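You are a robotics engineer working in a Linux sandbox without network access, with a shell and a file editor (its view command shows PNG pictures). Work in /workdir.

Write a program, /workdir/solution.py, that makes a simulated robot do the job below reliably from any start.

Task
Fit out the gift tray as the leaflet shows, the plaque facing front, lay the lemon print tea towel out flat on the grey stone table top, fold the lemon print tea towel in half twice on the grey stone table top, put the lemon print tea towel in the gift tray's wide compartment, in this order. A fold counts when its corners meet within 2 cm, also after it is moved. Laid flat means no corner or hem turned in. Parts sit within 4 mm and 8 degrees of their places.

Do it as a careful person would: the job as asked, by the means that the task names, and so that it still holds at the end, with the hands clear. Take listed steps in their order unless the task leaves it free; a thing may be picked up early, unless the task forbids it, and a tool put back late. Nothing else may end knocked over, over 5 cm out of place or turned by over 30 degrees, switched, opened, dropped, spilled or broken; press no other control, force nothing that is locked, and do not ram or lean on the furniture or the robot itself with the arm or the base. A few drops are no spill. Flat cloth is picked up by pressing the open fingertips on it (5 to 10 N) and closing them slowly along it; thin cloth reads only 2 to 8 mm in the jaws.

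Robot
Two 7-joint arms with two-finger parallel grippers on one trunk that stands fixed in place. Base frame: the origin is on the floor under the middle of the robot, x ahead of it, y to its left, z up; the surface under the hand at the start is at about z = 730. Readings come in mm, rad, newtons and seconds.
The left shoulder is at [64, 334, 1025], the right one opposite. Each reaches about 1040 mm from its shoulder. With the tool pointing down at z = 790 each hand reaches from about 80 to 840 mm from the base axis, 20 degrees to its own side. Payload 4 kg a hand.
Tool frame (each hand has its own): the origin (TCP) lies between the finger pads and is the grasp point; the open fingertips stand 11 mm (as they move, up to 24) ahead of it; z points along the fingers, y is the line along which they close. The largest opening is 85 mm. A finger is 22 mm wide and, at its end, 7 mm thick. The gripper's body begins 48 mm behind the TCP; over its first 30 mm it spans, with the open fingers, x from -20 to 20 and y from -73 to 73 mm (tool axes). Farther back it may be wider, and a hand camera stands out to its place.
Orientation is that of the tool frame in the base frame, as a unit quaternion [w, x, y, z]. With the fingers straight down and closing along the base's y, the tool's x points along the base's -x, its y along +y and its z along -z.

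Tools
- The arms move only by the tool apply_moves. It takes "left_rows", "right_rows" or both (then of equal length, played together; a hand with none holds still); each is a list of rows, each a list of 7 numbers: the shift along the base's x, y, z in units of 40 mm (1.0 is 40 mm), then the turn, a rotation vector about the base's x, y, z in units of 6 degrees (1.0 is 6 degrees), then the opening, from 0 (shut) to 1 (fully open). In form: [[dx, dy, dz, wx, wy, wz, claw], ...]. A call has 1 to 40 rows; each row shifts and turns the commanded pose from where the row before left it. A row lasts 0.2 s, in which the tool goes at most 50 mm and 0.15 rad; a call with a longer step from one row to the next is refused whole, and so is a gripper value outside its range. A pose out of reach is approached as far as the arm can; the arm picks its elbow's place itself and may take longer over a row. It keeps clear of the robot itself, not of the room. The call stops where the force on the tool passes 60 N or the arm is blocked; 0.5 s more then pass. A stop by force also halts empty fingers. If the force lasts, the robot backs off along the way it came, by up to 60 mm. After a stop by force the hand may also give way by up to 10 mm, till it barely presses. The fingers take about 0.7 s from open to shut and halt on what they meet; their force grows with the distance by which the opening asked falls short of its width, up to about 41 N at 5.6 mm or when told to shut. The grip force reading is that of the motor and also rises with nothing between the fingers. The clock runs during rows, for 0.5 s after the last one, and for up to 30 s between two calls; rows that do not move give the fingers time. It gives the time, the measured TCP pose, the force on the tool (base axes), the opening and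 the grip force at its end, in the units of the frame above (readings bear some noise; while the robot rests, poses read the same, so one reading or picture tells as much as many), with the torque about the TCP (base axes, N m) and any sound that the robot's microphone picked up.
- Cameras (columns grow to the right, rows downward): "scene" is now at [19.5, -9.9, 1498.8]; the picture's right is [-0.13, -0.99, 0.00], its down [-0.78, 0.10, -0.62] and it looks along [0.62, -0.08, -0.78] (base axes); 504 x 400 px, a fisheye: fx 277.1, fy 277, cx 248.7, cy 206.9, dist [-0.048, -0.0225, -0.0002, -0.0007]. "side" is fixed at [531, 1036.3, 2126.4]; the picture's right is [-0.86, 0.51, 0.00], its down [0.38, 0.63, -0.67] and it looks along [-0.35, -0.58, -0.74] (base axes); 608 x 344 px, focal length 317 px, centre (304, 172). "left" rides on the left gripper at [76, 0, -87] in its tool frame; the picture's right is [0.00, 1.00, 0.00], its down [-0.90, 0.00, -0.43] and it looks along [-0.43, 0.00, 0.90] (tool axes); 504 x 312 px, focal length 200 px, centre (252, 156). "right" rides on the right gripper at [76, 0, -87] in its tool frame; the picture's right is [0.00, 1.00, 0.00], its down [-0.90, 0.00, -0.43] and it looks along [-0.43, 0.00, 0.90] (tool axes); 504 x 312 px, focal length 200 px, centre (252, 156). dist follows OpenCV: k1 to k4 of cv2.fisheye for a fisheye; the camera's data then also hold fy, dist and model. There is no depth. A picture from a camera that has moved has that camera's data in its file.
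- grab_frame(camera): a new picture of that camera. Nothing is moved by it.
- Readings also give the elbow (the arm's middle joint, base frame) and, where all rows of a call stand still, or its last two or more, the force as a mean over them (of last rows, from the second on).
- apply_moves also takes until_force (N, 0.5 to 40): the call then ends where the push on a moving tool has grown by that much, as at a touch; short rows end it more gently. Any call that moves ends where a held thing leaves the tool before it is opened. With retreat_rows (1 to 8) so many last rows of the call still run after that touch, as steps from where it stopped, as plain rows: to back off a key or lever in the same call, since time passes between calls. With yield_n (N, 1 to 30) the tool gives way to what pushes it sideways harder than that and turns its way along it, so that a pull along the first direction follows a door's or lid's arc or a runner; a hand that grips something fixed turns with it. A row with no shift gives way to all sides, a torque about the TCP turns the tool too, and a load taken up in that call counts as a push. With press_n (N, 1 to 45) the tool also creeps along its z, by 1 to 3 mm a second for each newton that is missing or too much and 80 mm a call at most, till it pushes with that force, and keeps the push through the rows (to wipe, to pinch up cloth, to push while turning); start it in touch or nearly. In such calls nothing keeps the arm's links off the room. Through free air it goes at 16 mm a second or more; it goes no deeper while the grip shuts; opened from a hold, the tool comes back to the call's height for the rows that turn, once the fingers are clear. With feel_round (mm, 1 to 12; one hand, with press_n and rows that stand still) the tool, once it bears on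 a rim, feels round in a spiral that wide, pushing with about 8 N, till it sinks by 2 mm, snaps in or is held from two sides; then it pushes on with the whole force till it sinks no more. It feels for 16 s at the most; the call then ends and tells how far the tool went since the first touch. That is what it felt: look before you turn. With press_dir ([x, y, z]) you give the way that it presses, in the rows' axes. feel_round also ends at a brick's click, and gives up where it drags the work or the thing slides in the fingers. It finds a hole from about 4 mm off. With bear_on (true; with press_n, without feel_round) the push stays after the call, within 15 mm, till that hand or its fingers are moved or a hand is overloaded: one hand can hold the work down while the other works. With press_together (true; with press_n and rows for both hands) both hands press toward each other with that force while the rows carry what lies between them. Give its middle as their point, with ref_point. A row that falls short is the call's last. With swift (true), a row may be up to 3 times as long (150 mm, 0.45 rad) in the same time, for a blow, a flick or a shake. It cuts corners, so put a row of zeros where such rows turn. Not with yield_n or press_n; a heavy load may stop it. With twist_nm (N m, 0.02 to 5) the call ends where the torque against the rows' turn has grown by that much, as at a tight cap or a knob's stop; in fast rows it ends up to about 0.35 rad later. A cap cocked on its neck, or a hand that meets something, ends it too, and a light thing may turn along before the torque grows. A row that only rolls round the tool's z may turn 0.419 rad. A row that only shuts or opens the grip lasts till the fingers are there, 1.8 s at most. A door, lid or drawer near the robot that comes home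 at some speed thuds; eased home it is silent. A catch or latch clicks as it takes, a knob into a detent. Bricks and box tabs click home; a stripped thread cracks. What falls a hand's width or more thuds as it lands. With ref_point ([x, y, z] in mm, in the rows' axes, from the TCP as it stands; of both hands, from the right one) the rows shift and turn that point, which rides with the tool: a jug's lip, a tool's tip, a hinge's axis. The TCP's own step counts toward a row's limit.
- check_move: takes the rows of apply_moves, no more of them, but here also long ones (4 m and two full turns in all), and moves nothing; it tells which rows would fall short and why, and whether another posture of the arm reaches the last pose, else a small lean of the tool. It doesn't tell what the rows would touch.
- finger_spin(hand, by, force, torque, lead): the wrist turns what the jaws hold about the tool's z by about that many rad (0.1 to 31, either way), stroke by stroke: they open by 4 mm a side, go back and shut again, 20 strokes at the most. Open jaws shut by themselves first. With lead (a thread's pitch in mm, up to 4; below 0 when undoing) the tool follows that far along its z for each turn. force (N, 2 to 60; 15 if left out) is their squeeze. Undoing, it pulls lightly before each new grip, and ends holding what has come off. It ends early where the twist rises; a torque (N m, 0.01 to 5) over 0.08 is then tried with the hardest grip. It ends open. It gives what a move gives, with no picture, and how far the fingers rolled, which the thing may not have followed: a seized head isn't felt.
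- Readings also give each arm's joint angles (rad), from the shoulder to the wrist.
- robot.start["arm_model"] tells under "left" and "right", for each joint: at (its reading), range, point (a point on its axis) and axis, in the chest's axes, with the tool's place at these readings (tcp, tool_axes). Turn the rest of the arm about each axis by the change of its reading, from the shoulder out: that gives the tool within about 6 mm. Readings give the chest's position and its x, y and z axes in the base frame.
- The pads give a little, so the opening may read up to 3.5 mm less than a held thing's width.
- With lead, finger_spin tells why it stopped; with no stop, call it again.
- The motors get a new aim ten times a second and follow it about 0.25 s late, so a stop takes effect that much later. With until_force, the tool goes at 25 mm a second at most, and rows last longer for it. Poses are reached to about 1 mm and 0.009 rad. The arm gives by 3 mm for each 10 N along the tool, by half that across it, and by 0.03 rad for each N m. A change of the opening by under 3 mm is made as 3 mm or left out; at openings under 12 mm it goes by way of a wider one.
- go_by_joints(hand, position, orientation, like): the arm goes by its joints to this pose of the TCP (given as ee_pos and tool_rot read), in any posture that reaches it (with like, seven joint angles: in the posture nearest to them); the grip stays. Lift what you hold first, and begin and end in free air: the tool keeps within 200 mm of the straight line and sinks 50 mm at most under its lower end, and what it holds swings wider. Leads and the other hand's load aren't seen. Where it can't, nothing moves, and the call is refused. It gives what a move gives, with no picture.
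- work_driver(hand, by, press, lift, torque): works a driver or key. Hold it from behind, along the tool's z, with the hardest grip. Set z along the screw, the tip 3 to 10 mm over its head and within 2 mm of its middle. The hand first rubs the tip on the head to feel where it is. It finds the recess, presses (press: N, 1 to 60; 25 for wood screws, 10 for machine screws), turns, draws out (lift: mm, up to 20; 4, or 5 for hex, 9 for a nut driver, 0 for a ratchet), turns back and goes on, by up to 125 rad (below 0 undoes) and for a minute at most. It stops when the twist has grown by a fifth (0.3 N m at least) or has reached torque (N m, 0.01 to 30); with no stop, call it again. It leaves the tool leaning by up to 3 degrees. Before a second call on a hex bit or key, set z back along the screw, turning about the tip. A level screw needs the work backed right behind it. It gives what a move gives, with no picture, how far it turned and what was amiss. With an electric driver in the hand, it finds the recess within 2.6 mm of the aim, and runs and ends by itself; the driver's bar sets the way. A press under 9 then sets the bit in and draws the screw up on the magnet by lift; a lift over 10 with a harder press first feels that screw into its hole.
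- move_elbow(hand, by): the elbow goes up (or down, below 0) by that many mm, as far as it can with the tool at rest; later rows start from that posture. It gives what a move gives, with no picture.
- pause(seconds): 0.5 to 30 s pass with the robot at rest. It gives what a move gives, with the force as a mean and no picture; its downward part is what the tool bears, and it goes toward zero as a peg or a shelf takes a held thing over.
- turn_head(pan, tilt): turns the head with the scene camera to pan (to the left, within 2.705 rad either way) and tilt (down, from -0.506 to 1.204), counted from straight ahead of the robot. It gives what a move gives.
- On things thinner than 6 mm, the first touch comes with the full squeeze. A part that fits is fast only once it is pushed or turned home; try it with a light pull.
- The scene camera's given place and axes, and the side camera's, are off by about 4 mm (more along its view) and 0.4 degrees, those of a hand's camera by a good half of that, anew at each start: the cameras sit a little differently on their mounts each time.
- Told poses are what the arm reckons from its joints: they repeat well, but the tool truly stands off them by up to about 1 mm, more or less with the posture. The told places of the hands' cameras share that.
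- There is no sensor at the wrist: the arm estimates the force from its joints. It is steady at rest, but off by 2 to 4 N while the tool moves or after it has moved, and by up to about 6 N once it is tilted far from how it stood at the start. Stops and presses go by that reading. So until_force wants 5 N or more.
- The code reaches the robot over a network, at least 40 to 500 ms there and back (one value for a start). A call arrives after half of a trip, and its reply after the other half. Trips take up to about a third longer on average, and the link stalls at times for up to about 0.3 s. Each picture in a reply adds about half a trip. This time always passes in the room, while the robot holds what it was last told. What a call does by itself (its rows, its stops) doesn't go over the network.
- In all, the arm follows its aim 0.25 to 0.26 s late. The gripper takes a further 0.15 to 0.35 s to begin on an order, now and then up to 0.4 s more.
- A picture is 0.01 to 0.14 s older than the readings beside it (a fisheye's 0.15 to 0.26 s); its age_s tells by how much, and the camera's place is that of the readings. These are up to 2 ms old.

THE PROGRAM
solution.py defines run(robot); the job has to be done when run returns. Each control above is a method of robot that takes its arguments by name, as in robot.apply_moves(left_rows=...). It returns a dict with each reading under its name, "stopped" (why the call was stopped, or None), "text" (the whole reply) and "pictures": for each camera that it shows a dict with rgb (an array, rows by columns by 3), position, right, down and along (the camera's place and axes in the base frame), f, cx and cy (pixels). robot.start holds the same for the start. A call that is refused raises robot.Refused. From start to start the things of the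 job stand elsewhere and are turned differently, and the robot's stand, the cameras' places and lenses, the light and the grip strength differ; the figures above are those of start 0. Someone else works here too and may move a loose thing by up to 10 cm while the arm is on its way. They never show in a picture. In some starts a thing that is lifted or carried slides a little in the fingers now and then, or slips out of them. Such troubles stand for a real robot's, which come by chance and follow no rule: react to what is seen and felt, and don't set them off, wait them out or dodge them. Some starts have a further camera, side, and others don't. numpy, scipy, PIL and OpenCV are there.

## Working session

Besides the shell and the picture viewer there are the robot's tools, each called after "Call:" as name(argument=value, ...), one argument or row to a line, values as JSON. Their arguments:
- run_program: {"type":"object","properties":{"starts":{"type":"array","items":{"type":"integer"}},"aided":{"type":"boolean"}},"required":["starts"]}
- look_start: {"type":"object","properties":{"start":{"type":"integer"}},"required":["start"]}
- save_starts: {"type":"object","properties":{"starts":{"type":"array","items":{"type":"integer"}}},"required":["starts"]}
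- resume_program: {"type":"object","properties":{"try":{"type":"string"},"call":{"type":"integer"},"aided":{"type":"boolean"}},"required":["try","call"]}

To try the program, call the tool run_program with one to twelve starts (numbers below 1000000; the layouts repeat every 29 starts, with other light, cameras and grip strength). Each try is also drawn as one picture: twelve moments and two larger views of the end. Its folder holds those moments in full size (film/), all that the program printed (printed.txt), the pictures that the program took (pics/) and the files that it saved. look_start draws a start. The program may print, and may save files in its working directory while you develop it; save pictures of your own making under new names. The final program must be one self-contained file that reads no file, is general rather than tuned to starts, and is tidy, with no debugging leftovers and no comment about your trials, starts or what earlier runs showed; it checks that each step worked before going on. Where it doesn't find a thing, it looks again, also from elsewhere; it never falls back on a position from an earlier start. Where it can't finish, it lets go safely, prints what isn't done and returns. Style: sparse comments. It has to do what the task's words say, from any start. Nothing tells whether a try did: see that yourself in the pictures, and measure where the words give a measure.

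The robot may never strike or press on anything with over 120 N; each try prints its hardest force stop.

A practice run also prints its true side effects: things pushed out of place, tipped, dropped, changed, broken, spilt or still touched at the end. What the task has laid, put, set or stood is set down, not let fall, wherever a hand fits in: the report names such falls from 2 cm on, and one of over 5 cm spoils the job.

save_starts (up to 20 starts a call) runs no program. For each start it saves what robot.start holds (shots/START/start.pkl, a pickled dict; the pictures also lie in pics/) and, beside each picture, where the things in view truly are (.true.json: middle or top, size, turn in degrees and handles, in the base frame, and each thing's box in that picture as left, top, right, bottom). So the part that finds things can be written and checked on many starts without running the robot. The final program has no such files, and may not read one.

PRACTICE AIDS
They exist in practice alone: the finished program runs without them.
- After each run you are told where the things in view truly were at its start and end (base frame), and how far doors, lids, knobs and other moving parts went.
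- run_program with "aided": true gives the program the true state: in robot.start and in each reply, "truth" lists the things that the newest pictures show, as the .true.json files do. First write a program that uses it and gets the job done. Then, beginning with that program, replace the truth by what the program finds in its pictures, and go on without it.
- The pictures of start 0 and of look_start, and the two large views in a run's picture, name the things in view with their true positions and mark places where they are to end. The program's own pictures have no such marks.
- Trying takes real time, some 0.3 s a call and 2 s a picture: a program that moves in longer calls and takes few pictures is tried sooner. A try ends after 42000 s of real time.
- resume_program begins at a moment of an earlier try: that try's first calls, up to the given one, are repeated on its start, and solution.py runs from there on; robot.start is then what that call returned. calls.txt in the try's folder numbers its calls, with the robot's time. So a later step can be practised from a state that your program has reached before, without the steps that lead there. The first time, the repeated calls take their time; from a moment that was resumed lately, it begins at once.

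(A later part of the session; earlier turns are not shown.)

```bash
cd /workdir && cat src/a_rig.py src/d_motion.py src/s_slide.py
```

```text
from contextlib import suppress
from itertools import product

import numpy as np
import cv2
from scipy import ndimage
from scipy.optimize import least_squares, minimize
from scipy.spatial.transform import Rotation

HANDS = ("left", "right")
SIDE = {"left": 1, "right": -1}
JAW = 85.0
CAMERA_AT = np.array([76.0, 0.0, -87.0])
UP = np.array([0.0, 0.0, 1.0])
DOWN = [0, 0, -1]


class Trouble(Exception):
    pass


class Slipped(Trouble):
    pass


class Lost(Trouble):
    pass


def other(h):
    return HANDS[h == "left"]


def unit(v):
    v = np.asarray(v, float)
    return v / np.maximum(np.linalg.norm(v, axis=-1, keepdims=True), 1e-9)


def norm(v):
    return float(np.linalg.norm(v))


def wrap(a):
    return (a + 180.0) % 360.0 - 180.0


def heading(v):
    return float(np.degrees(np.arctan2(v[1], v[0])))


def direction(yaw):
    return np.array([np.cos(np.radians(yaw)), np.sin(np.radians(yaw)), 0.0])


def at(p, z):
    return np.array([p[0], p[1], z], float)


def turn(axis, degrees):
    return Rotation.from_rotvec(unit(axis) * np.radians(degrees)).as_matrix()


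def rotvec(R):
    return Rotation.from_matrix(R).as_rotvec()


def tool(yaw, pitch=0.0, roll=0.0):
    """Fingers down, camera side toward yaw; pitch swings the fingertips toward the camera side."""
    down = np.diag([1.0, -1.0, -1.0])
    return turn(UP, yaw) @ turn([0, 1, 0], -pitch) @ turn([1, 0, 0], roll) @ down


class Rig:
    """The robot, with its newest readings and the poses that were last commanded."""

    def __init__(self, robot):
        self.robot = robot
        self.now = dict(robot.start)
        self.aim = {h: self.pose(h) for h in HANDS}
        self.claw = {h: float(np.clip(self.width(h) / JAW, 0, 1)) for h in HANDS}

    def call(self, name, **args):
        reply = getattr(self.robot, name)(**args)
        self.now.update(reply)
        self.reply = reply
        return reply

    def pos(self, h):
        return np.array(self.now[h + "_ee_pos"], float)

    def rot(self, h):
        w, x, y, z = self.now[h + "_tool_rot"]
        return Rotation.from_quat([x, y, z, w]).as_matrix()

    def pose(self, h):
        return self.pos(h), self.rot(h)

    def width(self, h):
        return float(self.now[h + "_gripper_width"])

    def force(self, h):
        return np.array(self.now[h + "_contact_force"], float)

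    def joints(self, h):
        return np.array(self.now[h + "_joint angles"], float)

    def play(self, tracks, **options):
        """Plays equally long lists of (position, rotation, claw), one entry a row."""
        n = len(next(iter(tracks.values())))
        for i in range(0, n, 40):
            rows = {}
            for h, track in tracks.items():
                p0, R0 = self.aim[h]
                rows[h + "_rows"] = []
                for p, R, claw in track[i:i + 40]:
                    row = [*((p - p0) / 40), *(np.degrees(rotvec(R @ R0.T)) / 6), np.clip(claw, 0, 1)]
                    rows[h + "_rows"].append([round(float(v), 5) for v in row])
                    p0, R0 = p, R
                self.aim[h], self.claw[h] = (p0, R0), claw
            reply = self.call("apply_moves", **rows, **options)
            stopped, short = reply["stopped"], "out of reach" in reply["text"]
            if short and not all(self.there(h, *self.aim[h], 10, 5) for h in tracks):
                stopped = stopped or "out of reach"
            if stopped or short or "press_n" in options:
                for h in tracks:
                    self.aim[h] = self.pose(h)
            if stopped and "left the tool" in stopped:
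                raise Slipped("a thing slips out of the fingers")
            if stopped:
                return stopped
        return None

    def move(self, goals, step=45.0, swing=8.0, **options):
        """Moves one or both hands through equally many waypoints (position, rotation[, claw])."""
        tracks = {h: [] for h in goals}
        last = {h: (*self.aim[h], self.claw[h]) for h in goals}
        for k in range(len(next(iter(goals.values())))):
            legs, n = {}, 1
            for h, way in goals.items():
                p0, R0, c0 = last[h]
                p = p0 if way[k][0] is None else np.asarray(way[k][0], float)
                R = R0 if way[k][1] is None else way[k][1]
                c = way[k][2] if len(way[k]) > 2 else c0
                w = rotvec(R @ R0.T)
                n = max(n, int(np.ceil(norm(p - p0) / step)), int(np.ceil(np.degrees(norm(w)) / swing)))
                legs[h], last[h] = (p0, R0, p, w, c), (p, R, c)
            for h, (p0, R0, p, w, c) in legs.items():
                for t in np.arange(1, n + 1) / n:
                    tracks[h].append((p0 + t * (p - p0), Rotation.from_rotvec(t * w).as_matrix() @ R0, c))
        return self.play(tracks, **options)

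    def go(self, h, p=None, R=None, claw=None, **options):
        return self.move({h: [(p, R, self.claw[h] if claw is None else claw)]}, **options)

    def grip(self, hands, opening, rows=1, **options):
        hands = [hands] if isinstance(hands, str) else hands
        return self.play({h: [(*self.aim[h], c) for c in np.linspace(self.claw[h], opening / JAW, rows + 1)[1:]]
                          for h in hands}, **options)

    def frame(self, camera):
        return self.call("grab_frame", camera=camera)["pictures"][camera]


class Mover(Rig):
    """Moves that mind the arms' reach and the room."""

    def __init__(self, robot):
        super().__init__(robot)
        self.arm = {h: Arm(h, robot.start) for h in HANDS}
        self.table = None
        self.solids = {}
        self.load = {}

    def floor(self):
        return self.table.origin[2]

    def room(self, points, only=None):
        """How far these points of the table lie from the named things, or from all and the table's front edge."""
        gaps = [distance(points) for name in only or self.solids if name != "arm" for distance in self.solids.get(name, [])]
        return np.min(gaps + [self.table.into(points)[..., 0] + 1000 * bool(only)], axis=0)

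    def clearance(self, h, p, R, opening, skip=(), load=None):
        points, radii = self.arm[h].balls(p, R, opening)
        if load is not None:
            points, radii = np.vstack([points, load @ R.T + p]), np.r_[radii, np.zeros(len(load))]
        gaps = [(distance(points) - radii).min() for name, group in self.solids.items() if name not in skip
                for distance in group]
        return min(gaps, default=100.0)

    def apart(self, poses):
        (a, ra), (b, rb) = (self.arm[h].balls(*poses[h], 50) for h in HANDS)
        return float((np.linalg.norm(a[:, None] - b[None], axis=-1) - ra[:, None] - rb[None]).min())

    def cost(self, h, p, R, opening, skip=(), rises=(0,), room=12.0):
        """Infinite for a pose out of reach or in collision; small for an easy one with room around it."""
        strain = max(self.arm[h].strain(p + rise * UP, R) for rise in rises)
        if strain >= 1:
            return np.inf
        gap = min(self.clearance(h, p + rise * UP, R, opening, skip) for rise in rises)
        return np.inf if gap < 1 else strain ** 2 + 3 * max(0, 1 - gap / room) ** 2

    def there(self, h, p, R, mm=6.0, degrees=3.0):
        return norm(self.pos(h) - p) < mm and np.degrees(norm(rotvec(R @ self.rot(h).T))) < degrees

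    def raise_elbow(self, h, slack=60.0):
        p, R = self.pose(h)
        top = self.arm[h].elbow(p - HAND_LENGTH * R[:, 2])
        elbow = np.array(self.now[h + "_elbow"])
        if norm(top - elbow) > slack:
            self.call("move_elbow", hand=h, by=float(max(top[2] - elbow[2], 0) + 10))

    def wake(self):
        """Turns both wrists toward the middle of their range and raises the elbows."""
        axes = {h: self.robot.start["arm_model"][h]["axis"][6] for h in HANDS}
        self.move({h: [(None, turn(axes[h], -np.degrees(self.joints(h)[6]) / 2) @ self.rot(h))] for h in HANDS})
        for h in HANDS:
            self.raise_elbow(h)

    def unwind(self, h):
        """Brings a wrist that has rolled over back to its usual side."""
        joints = self.joints(h)
        if abs(joints[4]) < 1.9:
            return
        u, v, z = self.table.into(self.pos(h))
        self.aim[h] = self.pose(h)
        self.move({h: [(self.table.out([u, v, max(z, 200)]), None), (self.table.out([min(u, 300), max(v, -250), max(z, 200)]), None)]})
        p = self.table.out([200, 250 if h == "left" else -120, 300])
        R = tool(self.arm[h].azimuth(p))
        x, y, z, w = Rotation.from_matrix(R).as_quat()
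        try:
            self.call("go_by_joints", hand=h, position=p.tolist(), orientation=[w, x, y, z], like=list(self.robot.start[h + "_joint angles"]))
        except self.robot.Refused:
            raise Trouble(f"the {h} wrist cannot be turned back") from None
        self.aim[h] = self.pose(h)

    def route(self, h, p, R, height):
        p0, R0 = self.aim[h]
        a, b = (at(p0, max(p0[2], height)), R0), (at(p, max(p[2], height)), R)
        fine, kept = self.arm[h].between(a, b) + [b], [a]
        for pose, (q, S) in zip(fine, fine[1:]):
            if norm(q - kept[-1][0]) > 44 or np.degrees(norm(rotvec(S @ kept[-1][1].T))) > 7.9:
                kept.append(pose)
        return [a] + [self.dodged(h, *pose) for pose in kept[1:]] + [b, (np.asarray(p, float), R)]

    def dodged(self, h, p, R):
        """A pose on the way, shifted off the wall and the leaflet as far as is needed."""
        low = [name for name in self.solids if name not in ("room", "leaflet")]
        for shift in sorted(((u, v, 0) for u in range(-120, 61, 20) for v in range(0, 221, 20)), key=norm):
            q = p + self.table.R @ shift
            if self.clearance(h, q, R, JAW, low, self.load.get(h)) > 18 and (not any(shift) or self.arm[h].strain(q, R) < 1):
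                return q, R
        return p, R

    def stages(self, h, way):
        """The elbow drifts sideways as the hand turns, so near a wall the way is cut into short stages."""
        stages, turned = [[]], 0.0
        for (_, before, *_), pose in zip(way[:1] + way, way):
            elbow = self.arm[h].elbow(pose[0] - HAND_LENGTH * pose[1][:, 2])
            turned += np.degrees(norm(rotvec(pose[1] @ before.T)))
            if turned > max(20, (self.room(elbow, ["room"]) - 60) / 1.5):
                stages, turned = stages + [[]], 0.0
            stages[-1].append(pose)
        return stages

    def travel(self, h, p, R, height=0.0, opening=None, step=45.0):
        """Goes to a pose by way of the given height."""
        for attempt in range(3):
            self.unwind(h)
            claw = self.claw[h] if opening is None else opening / JAW
            way = [(q, S, claw) for q, S in self.route(h, p, R, height)]
            for k, stage in enumerate(self.stages(h, [way[0][:2]] + way[1:])):
                if k:
                    self.raise_elbow(h, 25)
                stopped = self.move({h: stage}, step=step)
                if stopped:
                    break
            if self.there(h, p, R):
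                return self.raise_elbow(h, 25 if self.room(np.array(self.now[h + "_elbow"]), ["room"]) < 170 else 60)
            self.aim[h] = self.pose(h)
            back = unit(at(self.arm[h].shoulder + [420, 0, 0] - self.pos(h), 0))
            self.go(h, self.pos(h) + 25 * back + [0, 0, 20 if self.pos(h)[2] < 1000 else -20])
            self.raise_elbow(h)
        raise Trouble(f"the {h} hand does not get to {np.round(p)}")

    def touch(self, h, p, force=6.0):
        """Moves toward p till something is met; tells whether it was."""
        return bool(self.go(h, p, until_force=force))

    def view_pose(self, h, target, distance, yaws=None, pitch=15.0):
        """A pose whose camera has the target in the part of the picture that the fingers leave free."""
        arm, best = self.arm[h], (np.inf, None)
        base = arm.azimuth(target)
        for rank, yaw in enumerate(base + np.arange(-150, 151, 30) if yaws is None else yaws):
            for extra in (0, -15, 15, 30, 45):
                R = tool(yaw, pitch + extra)
                p = target - distance * (R @ unit([-0.22, 0, 1])) - R @ CAMERA_AT
                cost = self.cost(h, p, R, JAW, room=35) + abs(extra) / 25
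                cost += np.degrees(norm(rotvec(R @ self.aim[h][1].T))) / 250 if yaws is None else rank / 10
                best = min(best, (cost, (p, R)), key=lambda b: b[0])
        if best[1] is None:
            raise Trouble(f"no view of {np.round(target)} for the {h} hand")
        return best[1]

    def look(self, h, target, distance, yaws=None, pitch=15.0):
        p, R = self.view_pose(h, np.asarray(target, float), distance, yaws, pitch)
        self.travel(h, p, R, min(p[2], 880), None if h in self.load else JAW)
        return self.frame(h)

    def park(self, h, wide=20):
        arm = self.arm[h]
        u, v, z = self.table.into(at(arm.shoulder + 420 * direction(wide if h == "left" else -wide), 1080))
        p = self.table.out([u, max(v, -440), z])
        self.travel(h, p, tool(arm.azimuth(p)), 880)


TIP = 23.0
BOARD_HANDLES = [((60, -98, BOARD_TOP + 2), 90)]
TRAY_HANDLES = [((-146, 0, 16), 90), ((0, 134, 16), 0), ((0, -134, 16), 0)]


def straight(start, goal, point):
    yield [Place(start.origin + t * (goal.origin - start.origin), start.yaw + t * wrap(goal.yaw - start.yaw))
           for t in np.linspace(0, 1, 5)]


def trailing(start, goal, point):
    """Courses on which a thing held at a point follows like a trailer, so that it hardly twists the jaws."""
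    axle = -at(point, 0) * (115 / norm(point[:2])) ** 2
    need = goal.out(axle) - start.out(axle)
    for delay in (0, 0.5, 1):
        yaws = start.yaw + wrap(goal.yaw - start.yaw) * np.clip(np.linspace(0, 2, 13) - delay, 0, 1)
        ways = np.array([direction(yaw + heading(point)) for yaw in (yaws[1:] + yaws[:-1]) / 2])
        lengths = ways @ np.linalg.solve(ways.T @ ways + 0.5 * np.eye(3), need)
        rest = need - lengths @ ways
        steps = lengths[:, None] * ways + unit(rest) * min(norm(rest), 15 + abs(lengths).sum() / 5) / len(ways)
        yield [Place(p, yaw).inner(-axle) for p, yaw in zip(np.cumsum([start.out(axle), *steps], 0), yaws)]


def amiss(a, b):
    """How far two places differ; below 1 they count as the same."""
    return np.hypot(norm(a.origin - b.origin) / 28, wrap(a.yaw - b.yaw) / 13)


class Slider(Fitter):
    """Slides the empty board out of the way and the tray within reach of both hands, and both back again."""

    def course_cost(self, name, stops, goal):
        """Small for a short course to the goal that keeps the tray off the leaflet, the wall and what lies to its left."""
        cost = 6 * amiss(stops[-1], goal) / amiss(stops[0], goal) + sum(norm(a.origin - b.origin) for a, b in zip(stops, stops[1:])) / 200
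        if name == "tray":
            corners = np.array([stop.out(grid_of((-150, 0, 150), (-138, 0, 138), (3,))) for stop in stops + [goal]])
            gaps, reach = self.room(corners, ("room", "leaflet")).min(1), self.table.into(corners)[..., 1].max(1)
            cost += max(min(gaps[0], gaps[-1], 15) - gaps.min(), reach.max() - max(reach[0], reach[-1]) - 25, 0) / 2
        return cost

    def slide(self, name, start, goal, handles, courses):
        """Slides a thing by a handle to the goal, or half of the way where that is easier; gives its new place."""
        options, others = [], set(self.solids) - {"room", "leaflet"}
        for (point, yaw), share in product(handles, (1, 2)):
            for stops in (course[:len(course) // share + 1] for course in courses(start, goal, point)):
                base = self.course_cost(name, stops, goal)
                for side, pitch, h in product((0, 180), range(-40, 41, 10), HANDS):
                    R = tool(yaw + side, pitch)
                    way = [(stop.out(point + 11 * abs(R[2, 0]) * UP - TIP * R[:, 2]), stop.R @ R) for stop in stops]
                    cost = base + (pitch / 30) ** 2
                    if all(cost < option[0] for option in options):
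                        cost += self.cost(h, *way[0], 50, (name,), (0, 80)) + self.cost(h, *way[-1], 50, others, (0, 80))
                        options.append((cost + max(self.cost(h, *pose, 10, others) for pose in way), h, way, stops[-1]))
        cost, h, way, end = min(options, key=lambda option: option[0])
        if cost == np.inf:
            raise Trouble(f"the {name} cannot be reached")
        self.park(other(h), 30)
        self.travel(h, way[0][0] + 32 * UP, way[0][1], self.floor() + 130, 56)
        if not self.touch(h, way[0][0], 10):
            self.grip(h, 0)
        held = 3 < self.width(h) < 40
        if held:
            self.move({h: way[1:]}, step=18, swing=3)
        self.release(h)
        self.park(h, 30)
        return end if held else start

    def shift_board(self, goal):
        for attempt in range(6):
            self.set_board(self.board_in(self.gaze(self.board.origin)) or self.board)
            if amiss(self.board, goal) < 1:
                return
            self.set_board(self.slide("board", self.board, goal, BOARD_HANDLES, straight))
        raise Trouble("the board does not slide to its place")

    def shift_tray(self, goal):
        for attempt in range(6):
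            self.find_tray()
            for part in PARTS:
                self.note(part, self.seat(part))
            if amiss(self.tray, goal) < 1 + attempt / 8:
                return
            self.set_tray(self.slide("tray", self.tray, goal, TRAY_HANDLES, trailing))
        raise Trouble("the tray does not slide to its place")
```

```bash
cd /workdir && cat xx.py x12.py ex.sh rf.sh build.py t34.py t38.py; ls; ls runs 2>/dev/null | tail -20
```

```text
def sides(c): q=c.squared(); return [round(norm(q[i]-q[(i+1)%4])) for i in range(4)]
def snaps(g,m='',cams=('right',)):
    for h in cams: g.frame(h)
    P('  ',m,'c=%d'%len(LOG),gaps(g),*['%s/%.0f'%(g.width(h),g.now[h+'_grasp_force']) for h in HANDS])
class Late(Exception): pass
class X(Dev):
    limit=3300
    def next_lay(s,c):
        if time.time()-T0>s.limit: raise Late
        return super().next_lay(c)
    def cloth_in(s,*a):
        c=super().cloth_in(*a)
        if s.width('left')<10>s.width('right'): cv2.imwrite('mid.png',show_cloth(c,cor(s))[:400][::-1,::-1]); s.mid=c
        return c
    def turn_over(s,f):
        tips={h:s.tip(h) for h in HANDS}; super().turn_over(f)
        P('   held',[round((f.across(t)[0]-t)@f.out) for t in tips.values()],'s',[round((t-f.hem[0])@f.along) for t in tips.values()],round(f.length),'slid',[L(min((n.tip-c for n in s.mid.tips),key=norm,default=UP)@s.pack.R[:,:2],0) for c in f.goal])
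    def trace(s,*a): super().trace(*a); snaps(s,'traced')
    def edge_pinch(s,*a): super().edge_pinch(*a); snaps(s,'edge',tuple(a[0]))
    def open_toward(s,*a): super().open_toward(*a); snaps(s,'opened',('left',))
    def carry(s,ways,*a,**k):
        r=super().carry(ways,*a,**k)
        if s.pack and len(ways['left'])!=6 or s.pack and abs(s.pack.yaw)>45: snaps(s,'carried',HANDS[2-len(ways):])
        return r
    def folded(s,size,slack):
        try: return super().folded(size,slack)
        finally: c=s.last; P('FOLD%d'%(1+(size==QUARTERED)),c.is_oblong(size,slack),sides(c),'%.2f'%(c.area/c.box()[1].prod()),gaps(s),L(s.pack.into(cor(s)),0) if size==QUARTERED and slack<30 else '',tw(s)['top_z']-730,'c=%d'%len(LOG))
    def is_stowed(s):
        t=s.tray; r=super().is_stowed(); P('TRAY',r,gaps(s),L(s.tray.into(cor(s)),0),tw(s)['top_z']-730,'moved',err(s.tray,t),'c=%d'%len(LOG)); return r
@guarded
def run(robot):
    g=resumed(robot,X); g.pack=None; c=g.view_bed()
    if PARAMS: g.smooth(*c.gathers()); c=g.view_bed()
    g.first_fold(c); g.second_fold(20); g.folded(QUARTERED,25); g.stow()
(cat xx.py $1; echo "PARAMS=$2") > x_.py; python3 build.py x_.py ${3:-022_start66} ${4:-297} && python3 -m py_compile solution.py
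r=$(ls runs | tail -1); sed -n '/FOLD1/,$p' runs/$r/out.txt | grep -v '^S[0-9]' | sed 's/, /,/g; s/\.0\([],]\)/\1/g' | cut -c1-170; python3 t34.py $r ${1:-70} | cut -c1-150; python3 sa.py $r 0.8 5 ${2:-25} 999; date
"""build.py EXP [RUN CALL]: solution.py from src + dev wrappers; embeds the state of RUN at CALL for a resume"""
import sys,glob,pickle,base64
txt=''.join(open(f).read() for f in sorted(glob.glob('src/[a-y]_*.py')))
state=None
if len(sys.argv)>2:
    from t8 import *
    run,call=sys.argv[2],int(sys.argv[3]); s=int(run.split('start')[1].split('_')[0]); Lg=pickle.load(open(f'runs/{run}/log.pkl','rb'))[:call]
    state=next((e[2]['state'] for e in Lg[::-1] if 'state' in e[2]),None)
    if state is None:
        g=world(s%29); f=lambda p:(p.origin.tolist(),p.yaw); _,F=replay(run,Seer); o=[o for o in F if o[0]=='right'][-4]; prep(g,o)
        state=dict(table=f(g.table),tray=f(g.tray),board=f(g.board),leaflet=f(plc(LF[s%29])),mount=[0]*6,grey={'right':g.grey['right'].tolist()})
    st=start(s%29); state['start']={k:st[k] for k in ('arm_model','chest position','left_joint angles','right_joint angles')}; state['s']=s
txt+='\nSTATE=%r\n'%(state,)
open('solution.py','w').write(txt+''.join(open(f).read() for f in ('exp_head.py','exp_tray.py','exp_towel.py',sys.argv[1])))
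"""t34.py RUN [first]: true towel corners at each grab, in the frame of the first fold"""
from lib import *
run=sys.argv[1]; Lg=pickle.load(open(f'runs/{run}/log.pkl','rb')); F=None
for i,e in enumerate(Lg):
    if e[0]!='grab_frame': continue
    st=e[2].get('state')
    if F is None and st and st.get('pack'): F=Place(*st['pack'])
    t=[o for o in e[2].get('truth') or [] if 'towel' in o['name']]
    if F is None or not t or i+1>int((sys.argv+[9999])[2]): continue
    tips=[]
    for h in HANDS:
        w,x,y,z=e[2][h+'_tool_rot'] if h+'_tool_rot' in e[2] else Lg[i-1][2].get(h+'_tool_rot',[1,0,0,0])
        p=e[2].get(h+'_ee_pos') or Lg[i-1][2].get(h+'_ee_pos',[0,0,0])
        q=F.into(np.array(p)+23*Rotation.from_quat([x,y,z,w]).as_matrix()[:,2]); tips.append(q.round().astype(int).tolist() if q[2]<100 else '')
    print(i+1,str(F.into(np.array(t[0]['own_corners'])).round().astype(int).tolist()).replace(', ',','),str(F.into(np.array(t[0]['corners']))[:,:2].round().astype(int).tolist()).replace(', ',','),*tips)
"""t38.py RUN first last: fingertips in the tray's frame"""
from lib import *
Lg=pickle.load(open(f'runs/{sys.argv[1]}/log.pkl','rb')); a,b=map(int,sys.argv[2:4])
st=[e[2]['state'] for e in Lg[:a] if 'state' in e[2]][-1]; T=Place(*st['tray']); I=lambda v:str(np.round(v).astype(int).tolist()).replace(' ','')
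for i in range(a-1,b):
    e=Lg[i][2]; t=[o for o in e.get('truth') or [] if 'towel' in o['name']]
    if Lg[i][0]=='grab_frame' and t: print(i+1,I(T.into(np.array(t[0]['own_corners']))),I(T.into(np.array(t[0]['corners']))))
    if 'left_ee_pos' not in e: continue
    o=[]
    for h in HANDS:
        w,x,y,z=e[h+'_tool_rot']; R=Rotation.from_quat([x,y,z,w]).as_matrix(); o+=[I(T.into(np.array(e[h+'_ee_pos'])+23*R[:,2])),e[h+'_gripper_width'],I(e[h+'_contact_force'][2])]
    print(i+1,*o)
__pycache__
base0.py
build.py
cl.py
cloths.py
cm.py
cp.py
cz.py
dev.py
e1.py
ed.py
ex.sh
exp_head.py
exp_towel.py
exp_tray.py
fake.py
hv.py
iktest.py
jt.py
keep
last.py
leaflets.pkl
lg.py
lg2.py
lib.py
lt.py
mont.py
old
out.txt
pics
pv.py
rf.sh
rs.sh
runs
sa.py
shots
show.py
sim
sn.py
solution.py
src
src_bak014
src_bak021
src_bak034
src_bak042
start0
summ.py
summ.txt
sv.py
sz.py
t1.py
t10.py
t11.py
t12.py
t13.py
t14.py
t15.py
t16.py
t17.py
t18.py
t19.py
t2.py
t20.py
t21.py
t22.py
t23.py
t24.py
t25.py
t26.py
t27.py
t28.py
t29.py
t3.py
t30.py
t31.py
t32.py
t33.py
t34.py
t35.py
t36.py
t37.py
t38.py
t4.py
t5.py
t6.py
t7.py
t8.py
t9.py
tc.py
tr.sh
truth.py
tv.py
tw.sh
v
x1.py
x10.py
x11.py
x12.py
x2.py
x3.py
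x4.py
x5.py
x6.py
x6h.py
x7.py
x8.py
x9.py
x_.py
xx.py
035_start134
035_start135
035_start136
035_start137
035_start138
035_start139
036_start66
037_start66
038_start66
039_start66
040_start66
041_start66
042_start66
043_start66
044_start66
045_start66
046_start66
047_start66
048_start66
049_start66
```

```bash
cd /workdir && for r in 038 039 040 041 042 043 044 045 046 047 048 049; do echo "== $r"; sed -n '/FOLD2/,$p' runs/${r}_start66/out.txt | grep -v '^S[0-9]' | sed 's/, /,/g; s/\.0\([],]\)/\1/g' | cut -c1-170 | head -9; done; python3 - <<'E'
import pickle
L=pickle.load(open('/workdir/runs/049_start66/log.pkl','rb'))
for e in L[::-1]:
    t=[o for o in e[2].get('truth') or [] if 'towel' in o['name']]
    if t: print(t[0]); break
E
cat exp_towel.py | cut -c1-220
```

```text
== 038
== 039
== 040
== 041
== 042
== 043
FOLD2 [234. 185.] [234,167,213,183] [3,12,47,50,52,54] [[-98,-89,1],[-93,-79,6],[-44,-85,1],[-47,-87,3]] 25.0
   slid tray seen [1.2,-0.2,-0] 313 -5 F 6 
   took c=113 [3,12,46,48,51,53] 8.0/13 4.0/42
   laid c=116 [2,6,36,37,38,39] 7.6/11 4.0/42
TRAY [2,6,36,37,38,39] [[-143,-115,24],[-140,-110,25],[-108,-111,7],[-108,-111,9]] 43.0
== 044
FOLD2 [242. 171.] [229,161,244,155] [4,6,10,13,19,23] [[-87,-101,2],[-86,-113,3],[-87,-90,1],[-87,-94,3]] 29.0
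   slid tray seen [1.2,-0.3,-0.1] 311 -5 F 6 
   took c=90 [4,6,9,13,19,22] 2.4/42 0.0/34
  ! 91 ['stopped in row 4 (right hand): the held thing left the tool; the commanded pose is now the measured one']
,**options)
           ~~~~~~~~~^^^^^^^^^^^^^^^^^^^
  File "solution.py",line 128,in play
    raise Slipped("a thing slips out of the fingers")
<run_path>.Slipped: a thing slips out of the fingers
== 045
FOLD2 [242. 230.] [231,154,244,194] [5,17,18,249,253,254] [[-65,-112,3],[130,50,1],[-72,-95,1],[-74,-98,4]] 30.0
   slid tray seen [1.5,-0,-0] 227 -7 F 5 
30)
    ~~~~~~~~~~~~~^^^^^^^
  File "solution.py",line 2195,in put_in_tray
    raise Trouble("the hands do not reach the tray together")
<run_path>.Trouble: the hands do not reach the tray together

== 046
FOLD2 [239. 166.] [233,158,236,163] [4,11,16,17,17,18] [[-91,-111,3],[-84,-108,11],[-76,-119,1],[-77,-121,4]] 20.0
   slid tray seen [1.6,-0.5,-0] 215 -3 F 9 
30)
    ~~~~~~~~~~~~~^^^^^^^
  File "solution.py",line 2197,in put_in_tray
    raise Trouble("the hands do not reach the tray together")
<run_path>.Trouble: the hands do not reach the tray together

== 047
FOLD2 [237. 165.] [232,160,233,163] [5,5,9,12,12,15] [[-78,-110,4],[-68,-114,9],[-72,-103,1],[-74,-107,3]] 29.0
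   slid tray seen [1.4,0.1,-0.1] 216 3 F 6 
   edge c=101 [4,5,9,28,28,30] 4.8/42 4.0/42
  ! 102 ['stopped in row 25 (right hand): the force on the tool passed its limit at 67 N (the readings are from after the stop); the command']
ms do not get through with the towel: stopped in row 25 (right hand): the force on the tool passed its limit at 67 N (the readings are from after the stop); the commanded

== 048
FOLD2 True [233,161,225,163] 0.98 [3,9,10,13,14,15] [[-67,-101,4],[-61,-110,11],[-71,-109,1],[-73,-109,3]] 29.0 c=77
   slid tray seen [1.6,-0.1,-0] 211 6 F 5 
FOLD2 True [232,161,225,163] 0.98 [3,9,10,13,14,15]  29.0 c=94
            ~~~~~~~~~~~~~~~~~^^
  File "solution.py",line 2266,in is_stowed
    cloth = self.cloth_in([self.find_tray()],True)
TypeError: X.cloth_in() takes 2 positional arguments but 3 were given

== 049
FOLD2 True [232,161,233,162] 0.98 [5,5,6,16,18,20] [[-78,-108,4],[-62,-120,8],[-73,-107,1],[-74,-111,3]] 30.0 c=72
   slid tray seen [0.7,0,-0.1] 214 4 F 4 
FOLD2 True [232,161,233,162] 0.98 [5,5,6,16,18,20]  30.0 c=89
   edge c=97 [5,5,6,32,33,37] 7.6/31 6.0/21
   carried c=100 [4,7,10,45,45,48] 4.4/42 2.4/41
   opened c=102 [2,8,9,45,46,49] 27.2/0 26.4/0
TRAY False [2,7,9,45,45,48] [[-179,-107,16],[-158,-119,54],[-173,-108,9],[-177,-107,15]] 54.0 moved [74.7,-14.5,-7.6] c=110
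   slid tray seen [2,-0.5,0.1] 68 9 F 8 
FOLD2 True [232,161,233,162] 0.98 [4,11,14,44,46,52]  59.0 c=131
{'name': 'lemon print tea towel', 'centre': [473.0, -172.0, 751.0], 'corners': [[363.0, -137.0, 750.0], [390.0, -256.0, 739.0], [593.0, -222.0, 737.0], [562.0, -102.0, 762.0]], 'top_z': 789.0, 'own_corners': [[363.0, -137.0, 750.0], [356.0, -157.0, 789.0], [363.0, -146.0, 739.0], [363.0, -139.0, 747.0]], 'lies_open': 0.19}
def tw(g): return thing(g,'towel')
def cor(g): return np.array(tw(g)['own_corners'])
T0=time.time()
def say(g,m):
    P('%s c=%d t=%.0f r=%.0f'%(m,len(LOG),g.now['time'],time.time()-T0),(g.table.into(cor(g))).round().astype(int).tolist(),tw(g)['lies_open'],g.width('left'),g.width('right'))
def show_cloth(c,extra=()):
    im=np.clip(c.colour*150,0,255).astype(np.uint8)[...,::-1].copy(); im[~c.seen]//=3
    ix=lambda p:tuple(int(v) for v in np.round(c.sheet.index(p)[::-1]))
    for p,h in zip(c.outline,c.hemmed):
        if not h: cv2.circle(im,ix(p),1,(255,0,255),-1)
    for n in c.tips: cv2.circle(im,ix(n.tip),7,(0,0,255) if n.true else (255,255,255),2)
    for p in extra: cv2.drawMarker(im,ix(np.array(p)),(0,0,0),cv2.MARKER_TILTED_CROSS,9,1)
    return im
def calls():
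    return len(LOG)
class Dev(TrayDev,Packer):
    n=0; im=None
    def frame(s,c):
        r=super().frame(c); f=lambda p:(p.origin.tolist(),p.yaw)
        if getattr(s,'towel',0): LOG[-1][2]['state']=dict(table=f(s.table),tray=f(s.tray),board=f(s.board),leaflet=f(s.leaflet),pack=s.pack and f(s.pack),mount=s.mount.tolist(),grey={k:v.tolist() for k,v in s.grey.items(
        return r
    def save(s):
        k=int(np.clip(s.last.sheet.index(s.last.middle)[1]-204,0,s.im.shape[1]-407)); cv2.imwrite('cloth_%02d.png'%s.n,s.im[:400,k:k+407][::-1,::-1])
    def cloth_seen(s,*a,**k):
        c=super().cloth_seen(*a,**k); s.n+=1; s.last=c; s.im=show_cloth(c,cor(s)); s.save()
        q=c.corners; say(s,'S%d%s a=%.2f n=%d'%(s.n,a[0][0],c.area/LONG/SHORT,len(q))+(' %s %s hem=%.2f'%([round(norm(a.tip-b.tip)) for a,b in zip(q,q[1:]+q[:1])],[round(c.blunt(k)) for k in q],c.hemmed.mean()) if len(q)
        return c
    def pinch(s,poses,*a,**k):
        for h,pose in poses.items() if s.im is not None else ():
            tip=pose[0]+TIP*pose[1][:,2]; ix=lambda p:tuple(int(v) for v in np.round(s.last.sheet.index(p)[::-1]))
            o=(a[0] if a else PINCH)/2+3
            for e in (o,-o): cv2.line(s.im,ix(tip+e*pose[1][:,1]-11*unit(at(pose[1][:,0],0))),ix(tip+e*pose[1][:,1]+11*unit(at(pose[1][:,0],0))),(255,0,0) if h=='left' else (0,0,0),3)
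            s.save()
        w=super().pinch(poses,*a,**k); P('   pinch',*['%s %s/%.0f'%(h,s.width(h),s.now[h+'_grasp_force']) for h in poses]); return w
    def slide(s,name,a,b,*k):
        n=len(LOG); tr=lambda:plc(thing(s,'wooden gift' if name=='tray' else 'cup board')); e0=err(a,tr()); r=super().slide(name,a,b,*k)
        P('   slid',name,'seen',e0,round(norm(a.origin-b.origin)),round(wrap(b.yaw-a.yaw)),'F',max(round(norm(e[2].get(h+'_contact_force',0))) for e in LOG[n:] for h in HANDS),'MISS'*(r is a)); return r
    def carry(s,ways,*a,**k):
        r=super().carry(ways,*a,**k)
        if k: P('   stretched',[s.width(h) for h in ways],'%.0f'%norm(s.tip('left')-s.tip('right')),'taut' if r else '')
        return r
    def lay_anew(s,line,lift):
        P('   lay flap %.0f cost %.1f span %.0f yaw %.0f swing %.0f'%(line.flap,line.cost,norm(np.subtract(*line.ends)),wrap(lift.place.yaw-s.table.yaw),lift.swing)); super().lay_anew(line,lift)
    def smooth(s,a,b): P('   smooth %.0f %.0f'%(a,norm(b[0]-b[1]))); super().smooth(a,b)
    def loosen(s,c): P('   loosen'); super().loosen(c)
    def put_down(s):
        import traceback; P('   put_down',traceback.format_exc().split('\n')[-2][11:]); super().put_down()
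def gaps(g):
    c=cor(g); return sorted(round(norm(c[i]-c[j])) for i in range(4) for j in range(i))
class Again:
    def __init__(s,robot):
        s.r=robot; s.start=dict(robot.start); s.start.update(robot.pause(seconds=0.5)); now=dict(s.start); s.start.update(STATE['start']); s.now=now
        s.start['pictures']={'scene':{'position':np.array([20,0,1499.])}}; s.start['truth']=robot.start.get('truth')
    def __getattr__(s,k): return getattr(s.r,k)
def resumed(robot,cls=Dev):
    r=Again(robot); g=cls(r); g.now.update(r.now); S=STATE
    g.set_table(Place(*S['table'])); g.set_tray(Place(*S['tray'])); g.set_board(Place(*S['board'])); g.leaflet=Place(*S['leaflet'])
    g.solids["leaflet"]=[easel(g.leaflet,(-215,-104,-50),(215,96,270),26)]; g.mount=np.array(S['mount'],float); g.grey={k:np.array(v) for k,v in S['grey'].items()}
    g.towel=1; g.pack=S.get('pack') and Place(*S['pack'])
    for p in PARTS: g.note(p,g.seat(p))
    return g
```

```bash
cd /workdir && for r in 047 048 049; do echo == $r; python3 t34.py ${r}_start66 62 | awk '{print $1,$2,$4,$5,$6,$7,$8,$9}' | cut -c1-130; done
```

```text
== 047
32 [[-124,-156,4],[-120,-157,1],[-120,157,1],[-123,159,4]]      
34 [[-124,-156,4],[-120,-157,1],[-120,157,1],[-123,159,4]]      
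42 [[-118,-162,4],[-115,-161,1],[-118,151,1],[-120,154,4]] [68, -138, 4] [11, -178, 49]
44 [[-119,-161,4],[-116,-161,1],[-118,151,1],[-120,154,4]] [52, -120, 53] [11, -178, 49]
51 [[-125,-153,24],[-130,-150,19],[-116,154,1],[-120,157,4]] [66, -131, 55] [-105, -134, 8]
55 [[-125,-153,24],[-130,-150,19],[-116,154,1],[-120,156,4]] [-105, -134, 8]   
59 [[-125,-153,26],[-130,-150,21],[-114,152,1],[-116,154,4]] [69, -125, 4] [-105, -134, 9]
61 [[-116,127,76],[-122,125,74],[-113,153,1],[-116,155,4]] [80, 102, 42] [-97, 113, 56]
62 [[-117,126,76],[-122,125,73],[-113,153,1],[-116,155,4]] [-435, 162, -707] [-435, 162, -707]
== 048
34 [[-125,-153,3],[-121,-157,1],[-121,158,1],[-123,162,4]]      
36 [[-125,-153,3],[-121,-157,1],[-121,158,1],[-123,162,4]]      
44 [[-119,-157,3],[-116,-161,1],[-121,152,1],[-123,156,4]] [66, -136, 3] [12, -175, 54]
46 [[-120,-162,3],[-117,-165,1],[-117,151,1],[-118,154,4]] [51, -118, 54] [12, -175, 53]
53 [[-106,-152,27],[-118,-152,26],[-117,144,1],[-119,148,4]] [65, -129, 55] [-102, -133, 10]
57 [[-106,-152,27],[-118,-152,26],[-117,144,1],[-119,148,4]] [-102, -133, 10]   
61 [[-107,-152,27],[-118,-152,26],[-112,143,1],[-113,145,4]] [84, -127, 5] [-102, -133, 11]
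== 049
33 [[-125,-156,2],[-120,-158,1],[-119,156,1],[-123,159,4]]      
39 [[-118,-162,2],[-114,-164,1],[-116,150,1],[-120,152,4]] [67, -138, 4] [13, -179, 53]
41 [[-120,-161,2],[-116,-162,1],[-116,151,1],[-119,154,4]] [53, -120, 53] [13, -179, 53]
48 [[-116,-156,29],[-130,-153,15],[-116,152,1],[-119,155,4]] [67, -132, 56] [-102, -135, 11]
52 [[-116,-156,29],[-130,-153,15],[-116,152,1],[-119,154,4]] [-102, -135, 11]   
56 [[-116,-156,29],[-130,-153,15],[-115,152,1],[-118,153,4]] [67, -125, 3] [-102, -135, 12]
58 [[-107,123,78],[-122,112,74],[-115,152,1],[-118,153,4]] [79, 99, 43] [-94, 108, 56]
59 [[-107,122,77],[-122,112,74],[-115,152,1],[-118,153,4]] [-435, 162, -707] [-435, 162, -707]
61 [[-111,141,38],[-127,131,35],[-112,155,1],[-116,157,4]] [71, 104, 10] [-98, 126, 15]
62 [[-111,141,38],[-127,131,35],[-112,155,1],[-116,157,4]] [-435, 162, -707] [-435, 162, -707]
```

```bash
cd /workdir && ls sim | head; cat sa.py; cat src/t_cloth.py; tail -5 runs/049_start66/calls.txt | cut -c1-200; head -3 runs/049_start66/calls.txt | cut -c1-200
```

```text
MUJOCO_LOG.TXT
a1.py
a2.py
a3.py
a4.py
a5.py
b1.py
b2.py
b3.py
b4.py
"""sa.py RUN scale cols [first [last]]: all grabbed pictures of a run"""
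from lib import *
run=sys.argv[1]; L=pickle.load(open(f'runs/{run}/log.pkl','rb'))
fs=[f for f in sorted(glob.glob(f'runs/{run}/pics/*.png')) if not os.path.basename(f).startswith('000')]
idx=[i+1 for i,e in enumerate(L) if e[0]=='grab_frame']; fs=fs[-len(idx):]; k=float(sys.argv[2])
lo,hi=(int(sys.argv[4]) if len(sys.argv)>4 else 0),(int(sys.argv[5]) if len(sys.argv)>5 else 9999)
sel=[(f,c) for f,c in zip(fs,idx) if lo<=c<=hi]
cv2.imwrite('v/b.png',mont([cv2.resize(cv2.imread(f)[20:260,72:432],None,fx=k,fy=k,interpolation=cv2.INTER_AREA) for f,c in sel],int(sys.argv[3]),[f'{c} {f[-9:-4]}' for f,c in sel]))


LONG, SHORT = 450.0, 314.0
STITCH, INSET, FLAP = 3.0, 17.0, 53.0


def left_of(d):
    return np.cross(UP, d)


def unburnt(pic):
    """The picture with what is too bright for the camera counted as very bright."""
    colour = pic["colour"].copy()
    burnt = pic["rgb"][..., :2].min(-1) >= 249
    colour[burnt] *= np.maximum(1.35 / colour[burnt, :1], 1)
    return dict(pic, colour=colour)


def cloth_mask(colour, usable, step):
    """The towel and its stripe. Where glare takes the cream away, cloth is what is lighter than the table nearby."""
    light, yellow, red = tints(colour, 0.7)
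    cream = opened((yellow > 0.13) & (red < 0.045) & (light > 0.3) & usable, 1)
    lemon = opened((yellow > 0.45) & (red < 0.03 + 0.08 * yellow) & usable, 1)
    bare = (usable & ~near(cream | (yellow < -0.16), 35 / step) & (light > 0.6)).astype(np.float32)
    ground = cv2.GaussianBlur(colour[..., 0] * bare, (0, 0), 25 / step) + 1e-4
    ground /= cv2.GaussianBlur(bare, (0, 0), 25 / step) + 1e-4
    bright = (colour[..., 0] > 1.13 * np.maximum(ground, 1)) & usable
    around = cv2.morphologyEx(colour[..., 0], cv2.MORPH_CLOSE, disc(9 / step))
    stripe = (yellow < 0.03) & (colour[..., 0] < 0.72 * around) & closed(cream | bright, 9 / step)
    stripe |= (yellow < -0.2) & usable & near(cream | bright, 7 / step)
    glare = bright & (near(stripe, 11 / step) | near(lemon, 24 / step))
    parts = [b for b in blobs(closed(cream | stripe | lemon | glare, 2)) if (b & lemon).sum() > 300 / step ** 2]
    if not parts:
        raise Trouble("the towel is not in view")
    mask = opened(ndimage.binary_fill_holes(parts[0]), 2)
    return mask, stripe & mask


def outline_of(sheet, mask):
    """Evenly spaced points round a mask, with the mask to their left."""
    rim = max(cv2.findContours(mask.astype(np.uint8), cv2.RETR_EXTERNAL, cv2.CHAIN_APPROX_NONE)[0], key=len)
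    line = sheet.point(ndimage.gaussian_filter1d(rim[:, 0, ::-1].astype(float), 1.5, axis=0, mode="wrap"))
    if np.cross(line, np.roll(line, -1, 0))[:, 2].sum() < 0:
        line = line[::-1]
    line = np.vstack([line, line[:1]])
    arc = np.r_[0, np.cumsum(np.linalg.norm(np.diff(line, axis=0), axis=1))]
    return np.stack([np.interp(np.arange(0, arc[-1], STITCH), arc, line[:, i]) for i in range(3)], 1)


class Nook:
    """A point of the outline with the ways onward and back from it; true for a corner of the towel itself."""

    def __init__(self, index, tip, onward, back, true):
        self.index, self.tip, self.onward, self.back, self.true = index, tip, onward, back, true
        self.inward = unit(onward + back + 0.2 * left_of(onward - back))


class Line:
    """Two points to hang the towel from, left and right as seen toward its nearer end, with the flap between them and that end."""

    def __init__(self, left, right, flap, cost):
        self.ends, self.flap, self.cost = (left, right), flap, cost
        wide = norm(left - right) > SHORT + 10
        self.width, self.length = (LONG, SHORT) if wide else (SHORT, LONG)


class Cloth:
    """The towel as it shows from above: its outline, where that is a hem with its blue stripe, and its corners."""

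    def __init__(self, sheet, colour, seen, allowed):
        self.sheet, self.colour, self.seen = sheet, colour, seen
        self.mask, self.stripe = cloth_mask(colour, seen & allowed, sheet.step)
        self.area = self.mask.sum() * sheet.step ** 2
        self.middle = sheet.points[self.mask].mean(0)
        self.depth = cv2.distanceTransform(self.mask.astype(np.uint8), cv2.DIST_L2, 5) * sheet.step
        self.outline = outline_of(sheet, self.mask)
        way = unit(self.shifted(4) - self.shifted(-4))
        inside = self.outline + np.arange(5, 22, 1.5)[:, None, None] * left_of(way)
        striped = sheet.sample(self.stripe, inside).max(0) > 0.4
        self.hemmed = ndimage.uniform_filter1d(striped.astype(float), 11, mode="wrap") > 0.55
        a, b = unit(self.outline - self.shifted(-13)), unit(self.shifted(13) - self.outline)
        self.bend = np.degrees(np.arctan2(np.cross(a, b)[:, 2], (a * b).sum(1)))
        peaks = (self.bend > 52) & (self.bend == ndimage.maximum_filter1d(self.bend, 41, mode="wrap"))
        self.tips = [self.nook_at(k) for k in np.flatnonzero(peaks)]
        self.corners = [nook for nook in self.tips if nook.true]

    def shifted(self, count):
        return np.roll(self.outline, -count, 0)

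    def nook_at(self, k):
        n, runs = len(self.outline), (np.arange(3, 24), -np.arange(3, 24))
        ways = [unit(self.outline[(k + run[15:]) % n].mean(0) - self.outline[(k + run[:5]) % n].mean(0)) for run in runs]
        true = min(self.hemmed[(k + run) % n].mean() for run in runs) > 0.7
        return Nook(k, self.outline[k], *ways, bool(true))

    def hem_lines(self):
        """For each end of the towel, the line nearest to it that joins two straight hems, if there is one."""
        spots = np.flatnonzero(ndimage.minimum_filter1d(self.hemmed, 19, mode="wrap") & (abs(self.bend) < 16))
        if not len(spots):
            return
        points, ways = self.outline[spots], unit(self.shifted(10) - self.shifted(-10))[spots]
        along, across = (np.einsum("knx,kx->kn", self.outline - points[:, None], axis) for axis in (ways, left_of(ways)))
        ahead, behind = ((sense * along * (across < 45)).max(1) for sense in (1, -1))
        chords, forward = points - points[:, None], unit(ways[:, None] - ways)
        skew = abs((unit(chords) * forward).sum(-1))
        fits = (ways @ ways.T < -0.85) & ((chords * left_of(forward)).sum(-1) > 220) & (skew < 0.2)
        fits &= (np.minimum(ahead[:, None], behind) >= FLAP) & (np.maximum(ahead[:, None], behind) < 0.36 * (ahead + behind))
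        while fits.any():
            i, j = np.unravel_index(np.where(fits, ahead[:, None] + behind + 100 * skew, np.inf).argmin(), fits.shape)
            end = np.roll(self.hemmed, -spots[i])[:(spots[j] - spots[i]) % len(self.outline)]
            sharp = sum(norm(corner.tip - points[k]) < 80 and self.blunt(corner) < 10 for corner in self.corners for k in (i, j))
            flap = max(ahead[i], behind[j])
            yield Line(*(points[k] + INSET * left_of(ways[k]) for k in (j, i)), flap, flap / 20 - 2 * sharp - 3 * end.mean())
            fits &= forward @ forward[i, j] < 0.7

    def tip_lines(self, opening):
        """Lines between two outermost points; good ones are long, have little cloth ahead and hems behind them."""
        n, run = len(self.outline), np.arange(5, 40)
        for j, i in {tuple(int(np.argmax(self.outline @ direction(yaw + off))) for off in (50, -50)) for yaw in range(0, 360, 15)}:
            left, right = self.outline[[j, i]]
            forward = left_of(unit(right - left))
            worth = min(norm(left - right), SHORT) - max(norm(left - right) - LONG, 0) * 3 - 2 * ((self.outline - left) @ forward).max()
            worth += 90 * (self.hemmed[(j + run) % n].mean() + self.hemmed[i - run].mean())
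            worth += 60 * sum(norm(corner.tip - tip) < 25 for corner in self.corners for tip in (left, right))
            yield Line(*(self.room_for(tip, forward, opening) for tip in (left, right)), 0, 20 - worth / 40)

    def room_for(self, tip, way, opening):
        """The point nearest to a tip at which both open fingertips stand on the cloth."""
        grid = np.stack(np.meshgrid(np.arange(-90, 91, 2.0), np.arange(-90, 91, 2.0), [0.0]), -1).reshape(-1, 3)
        feet = np.array([s * (opening / 2 + 6) * way + t * 9 * left_of(way) for s in (-1, 1) for t in (-1, 1)])
        depth = self.sheet.sample(self.depth, tip + grid[:, None] + feet).min(1)
        return tip + grid[np.argmin(np.linalg.norm(grid, axis=1) + 1000 * (depth < 2))]

    def box(self):
        """The least rectangle round the outline: its frame, with y the axis nearer to the base's y, and its size."""
        middle, size, angle = cv2.minAreaRect(self.outline[:, :2].astype(np.float32))
        quarters = int(round(angle / 90))
        return Place(at(middle, self.middle[2]), angle - 90 * quarters), np.roll(size, quarters)

    def quad(self):
        """The four outermost points: near right, far right, far left, near left."""
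        flat = self.box()[0].into(self.outline)
        return self.outline[np.argmax(flat[:, :2] @ np.array([[-1, 1, 1, -1], [-1, -1, 1, 1]]), 0)]

    def squared(self):
        """The same corners, taken where the sides next to them would meet."""
        quad, corners = self.quad(), []
        for corner, before, after in zip(quad, np.roll(quad, 1, 0), np.roll(quad, -1, 0)):
            ways = unit([before - corner, after - corner])
            normals = np.array([left_of(way) for way in ways])[:, :2]
            points = np.array([self.rim(corner + 32 * way, inward)[:2] for way, inward in zip(ways, ways[::-1])])
            corners.append(at(np.linalg.pinv(normals) @ (normals * points).sum(1), corner[2]))
        return np.array(corners)

    def rim(self, point, inward):
        """Where the line through a point close to the outline crosses it."""
        line = self.outline - point
        close = (abs(line @ left_of(inward)) < 9) & (abs(line @ inward) < 60)
        return point + inward * (np.median(line[close] @ inward) if close.any() else 0)

    def across(self, a, b, inset):
        """On the line through two points close to the outline, the two that lie this far within it."""
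        return np.array([self.rim(p, unit(q - p)) + inset * unit(q - p) for p, q in ((a, b), (b, a))])

    def blunt(self, corner):
        """How far a corner stays behind the point where its two hems would meet."""
        n = len(self.outline)
        a, b = (self.outline[(corner.index + run) % n].mean(0) for run in (np.arange(8, 24), -np.arange(8, 24)))
        normals = np.array([left_of(corner.onward), left_of(corner.back)])[:, :2]
        meet = np.linalg.lstsq(normals, [normals[0] @ a[:2], normals[1] @ b[:2]], rcond=None)[0]
        return float((corner.tip[:2] - meet) @ corner.inward[:2])

    def is_open(self):
        return len(self.corners) == 4 and self.hemmed.mean() > 0.9 and self.area > 0.6 * LONG * SHORT

    def gathers(self):
        """For an open towel: by how much its most gathered side is short, and two points between which to pull that out."""
        tips = np.array([corner.tip - self.blunt(corner) * corner.inward for corner in self.corners])
        sides = np.linalg.norm(np.roll(tips, -1, 0) - tips, axis=1)
        short = np.maximum(np.roll([LONG, SHORT] * 2, int(sides[1::2].sum() > sides[::2].sum())) - sides, 1)
        k = short.argmax()
        a, b, c, d = np.roll(tips, -k, 0)
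        share = max(short[k - 2] / (short[k] + short[k - 2]), 0.1)
        return short[k], self.across(a + share * (d - a), b + share * (c - b), 10)

    def is_oblong(self, size, slack):
        corners = self.squared()
        sides = np.linalg.norm(np.roll(corners, -1, 0) - corners, axis=1)
        return abs(sides - np.tile(size, 2)).max() < slack and abs(self.area / self.box()[1].prod() - 1) < 0.14

    def lies_flat(self, slack=9.0):
        return self.is_open() and self.hemmed.mean() > 0.98 and max(map(self.blunt, self.corners)) < 10 and self.gathers()[0] < slack
404 823.4 s grab_frame
405 827.5 s apply_moves
406 827.6 s grab_frame
407 831.8 s apply_moves
408 831.9 s grab_frame
1 8.6 s apply_moves
2 9.9 s apply_moves
3 11.3 s turn_head
```

```bash
cd /workdir && python3 sa.py 049_start66 1.0 3 70 111
```

```text
(no output)
```

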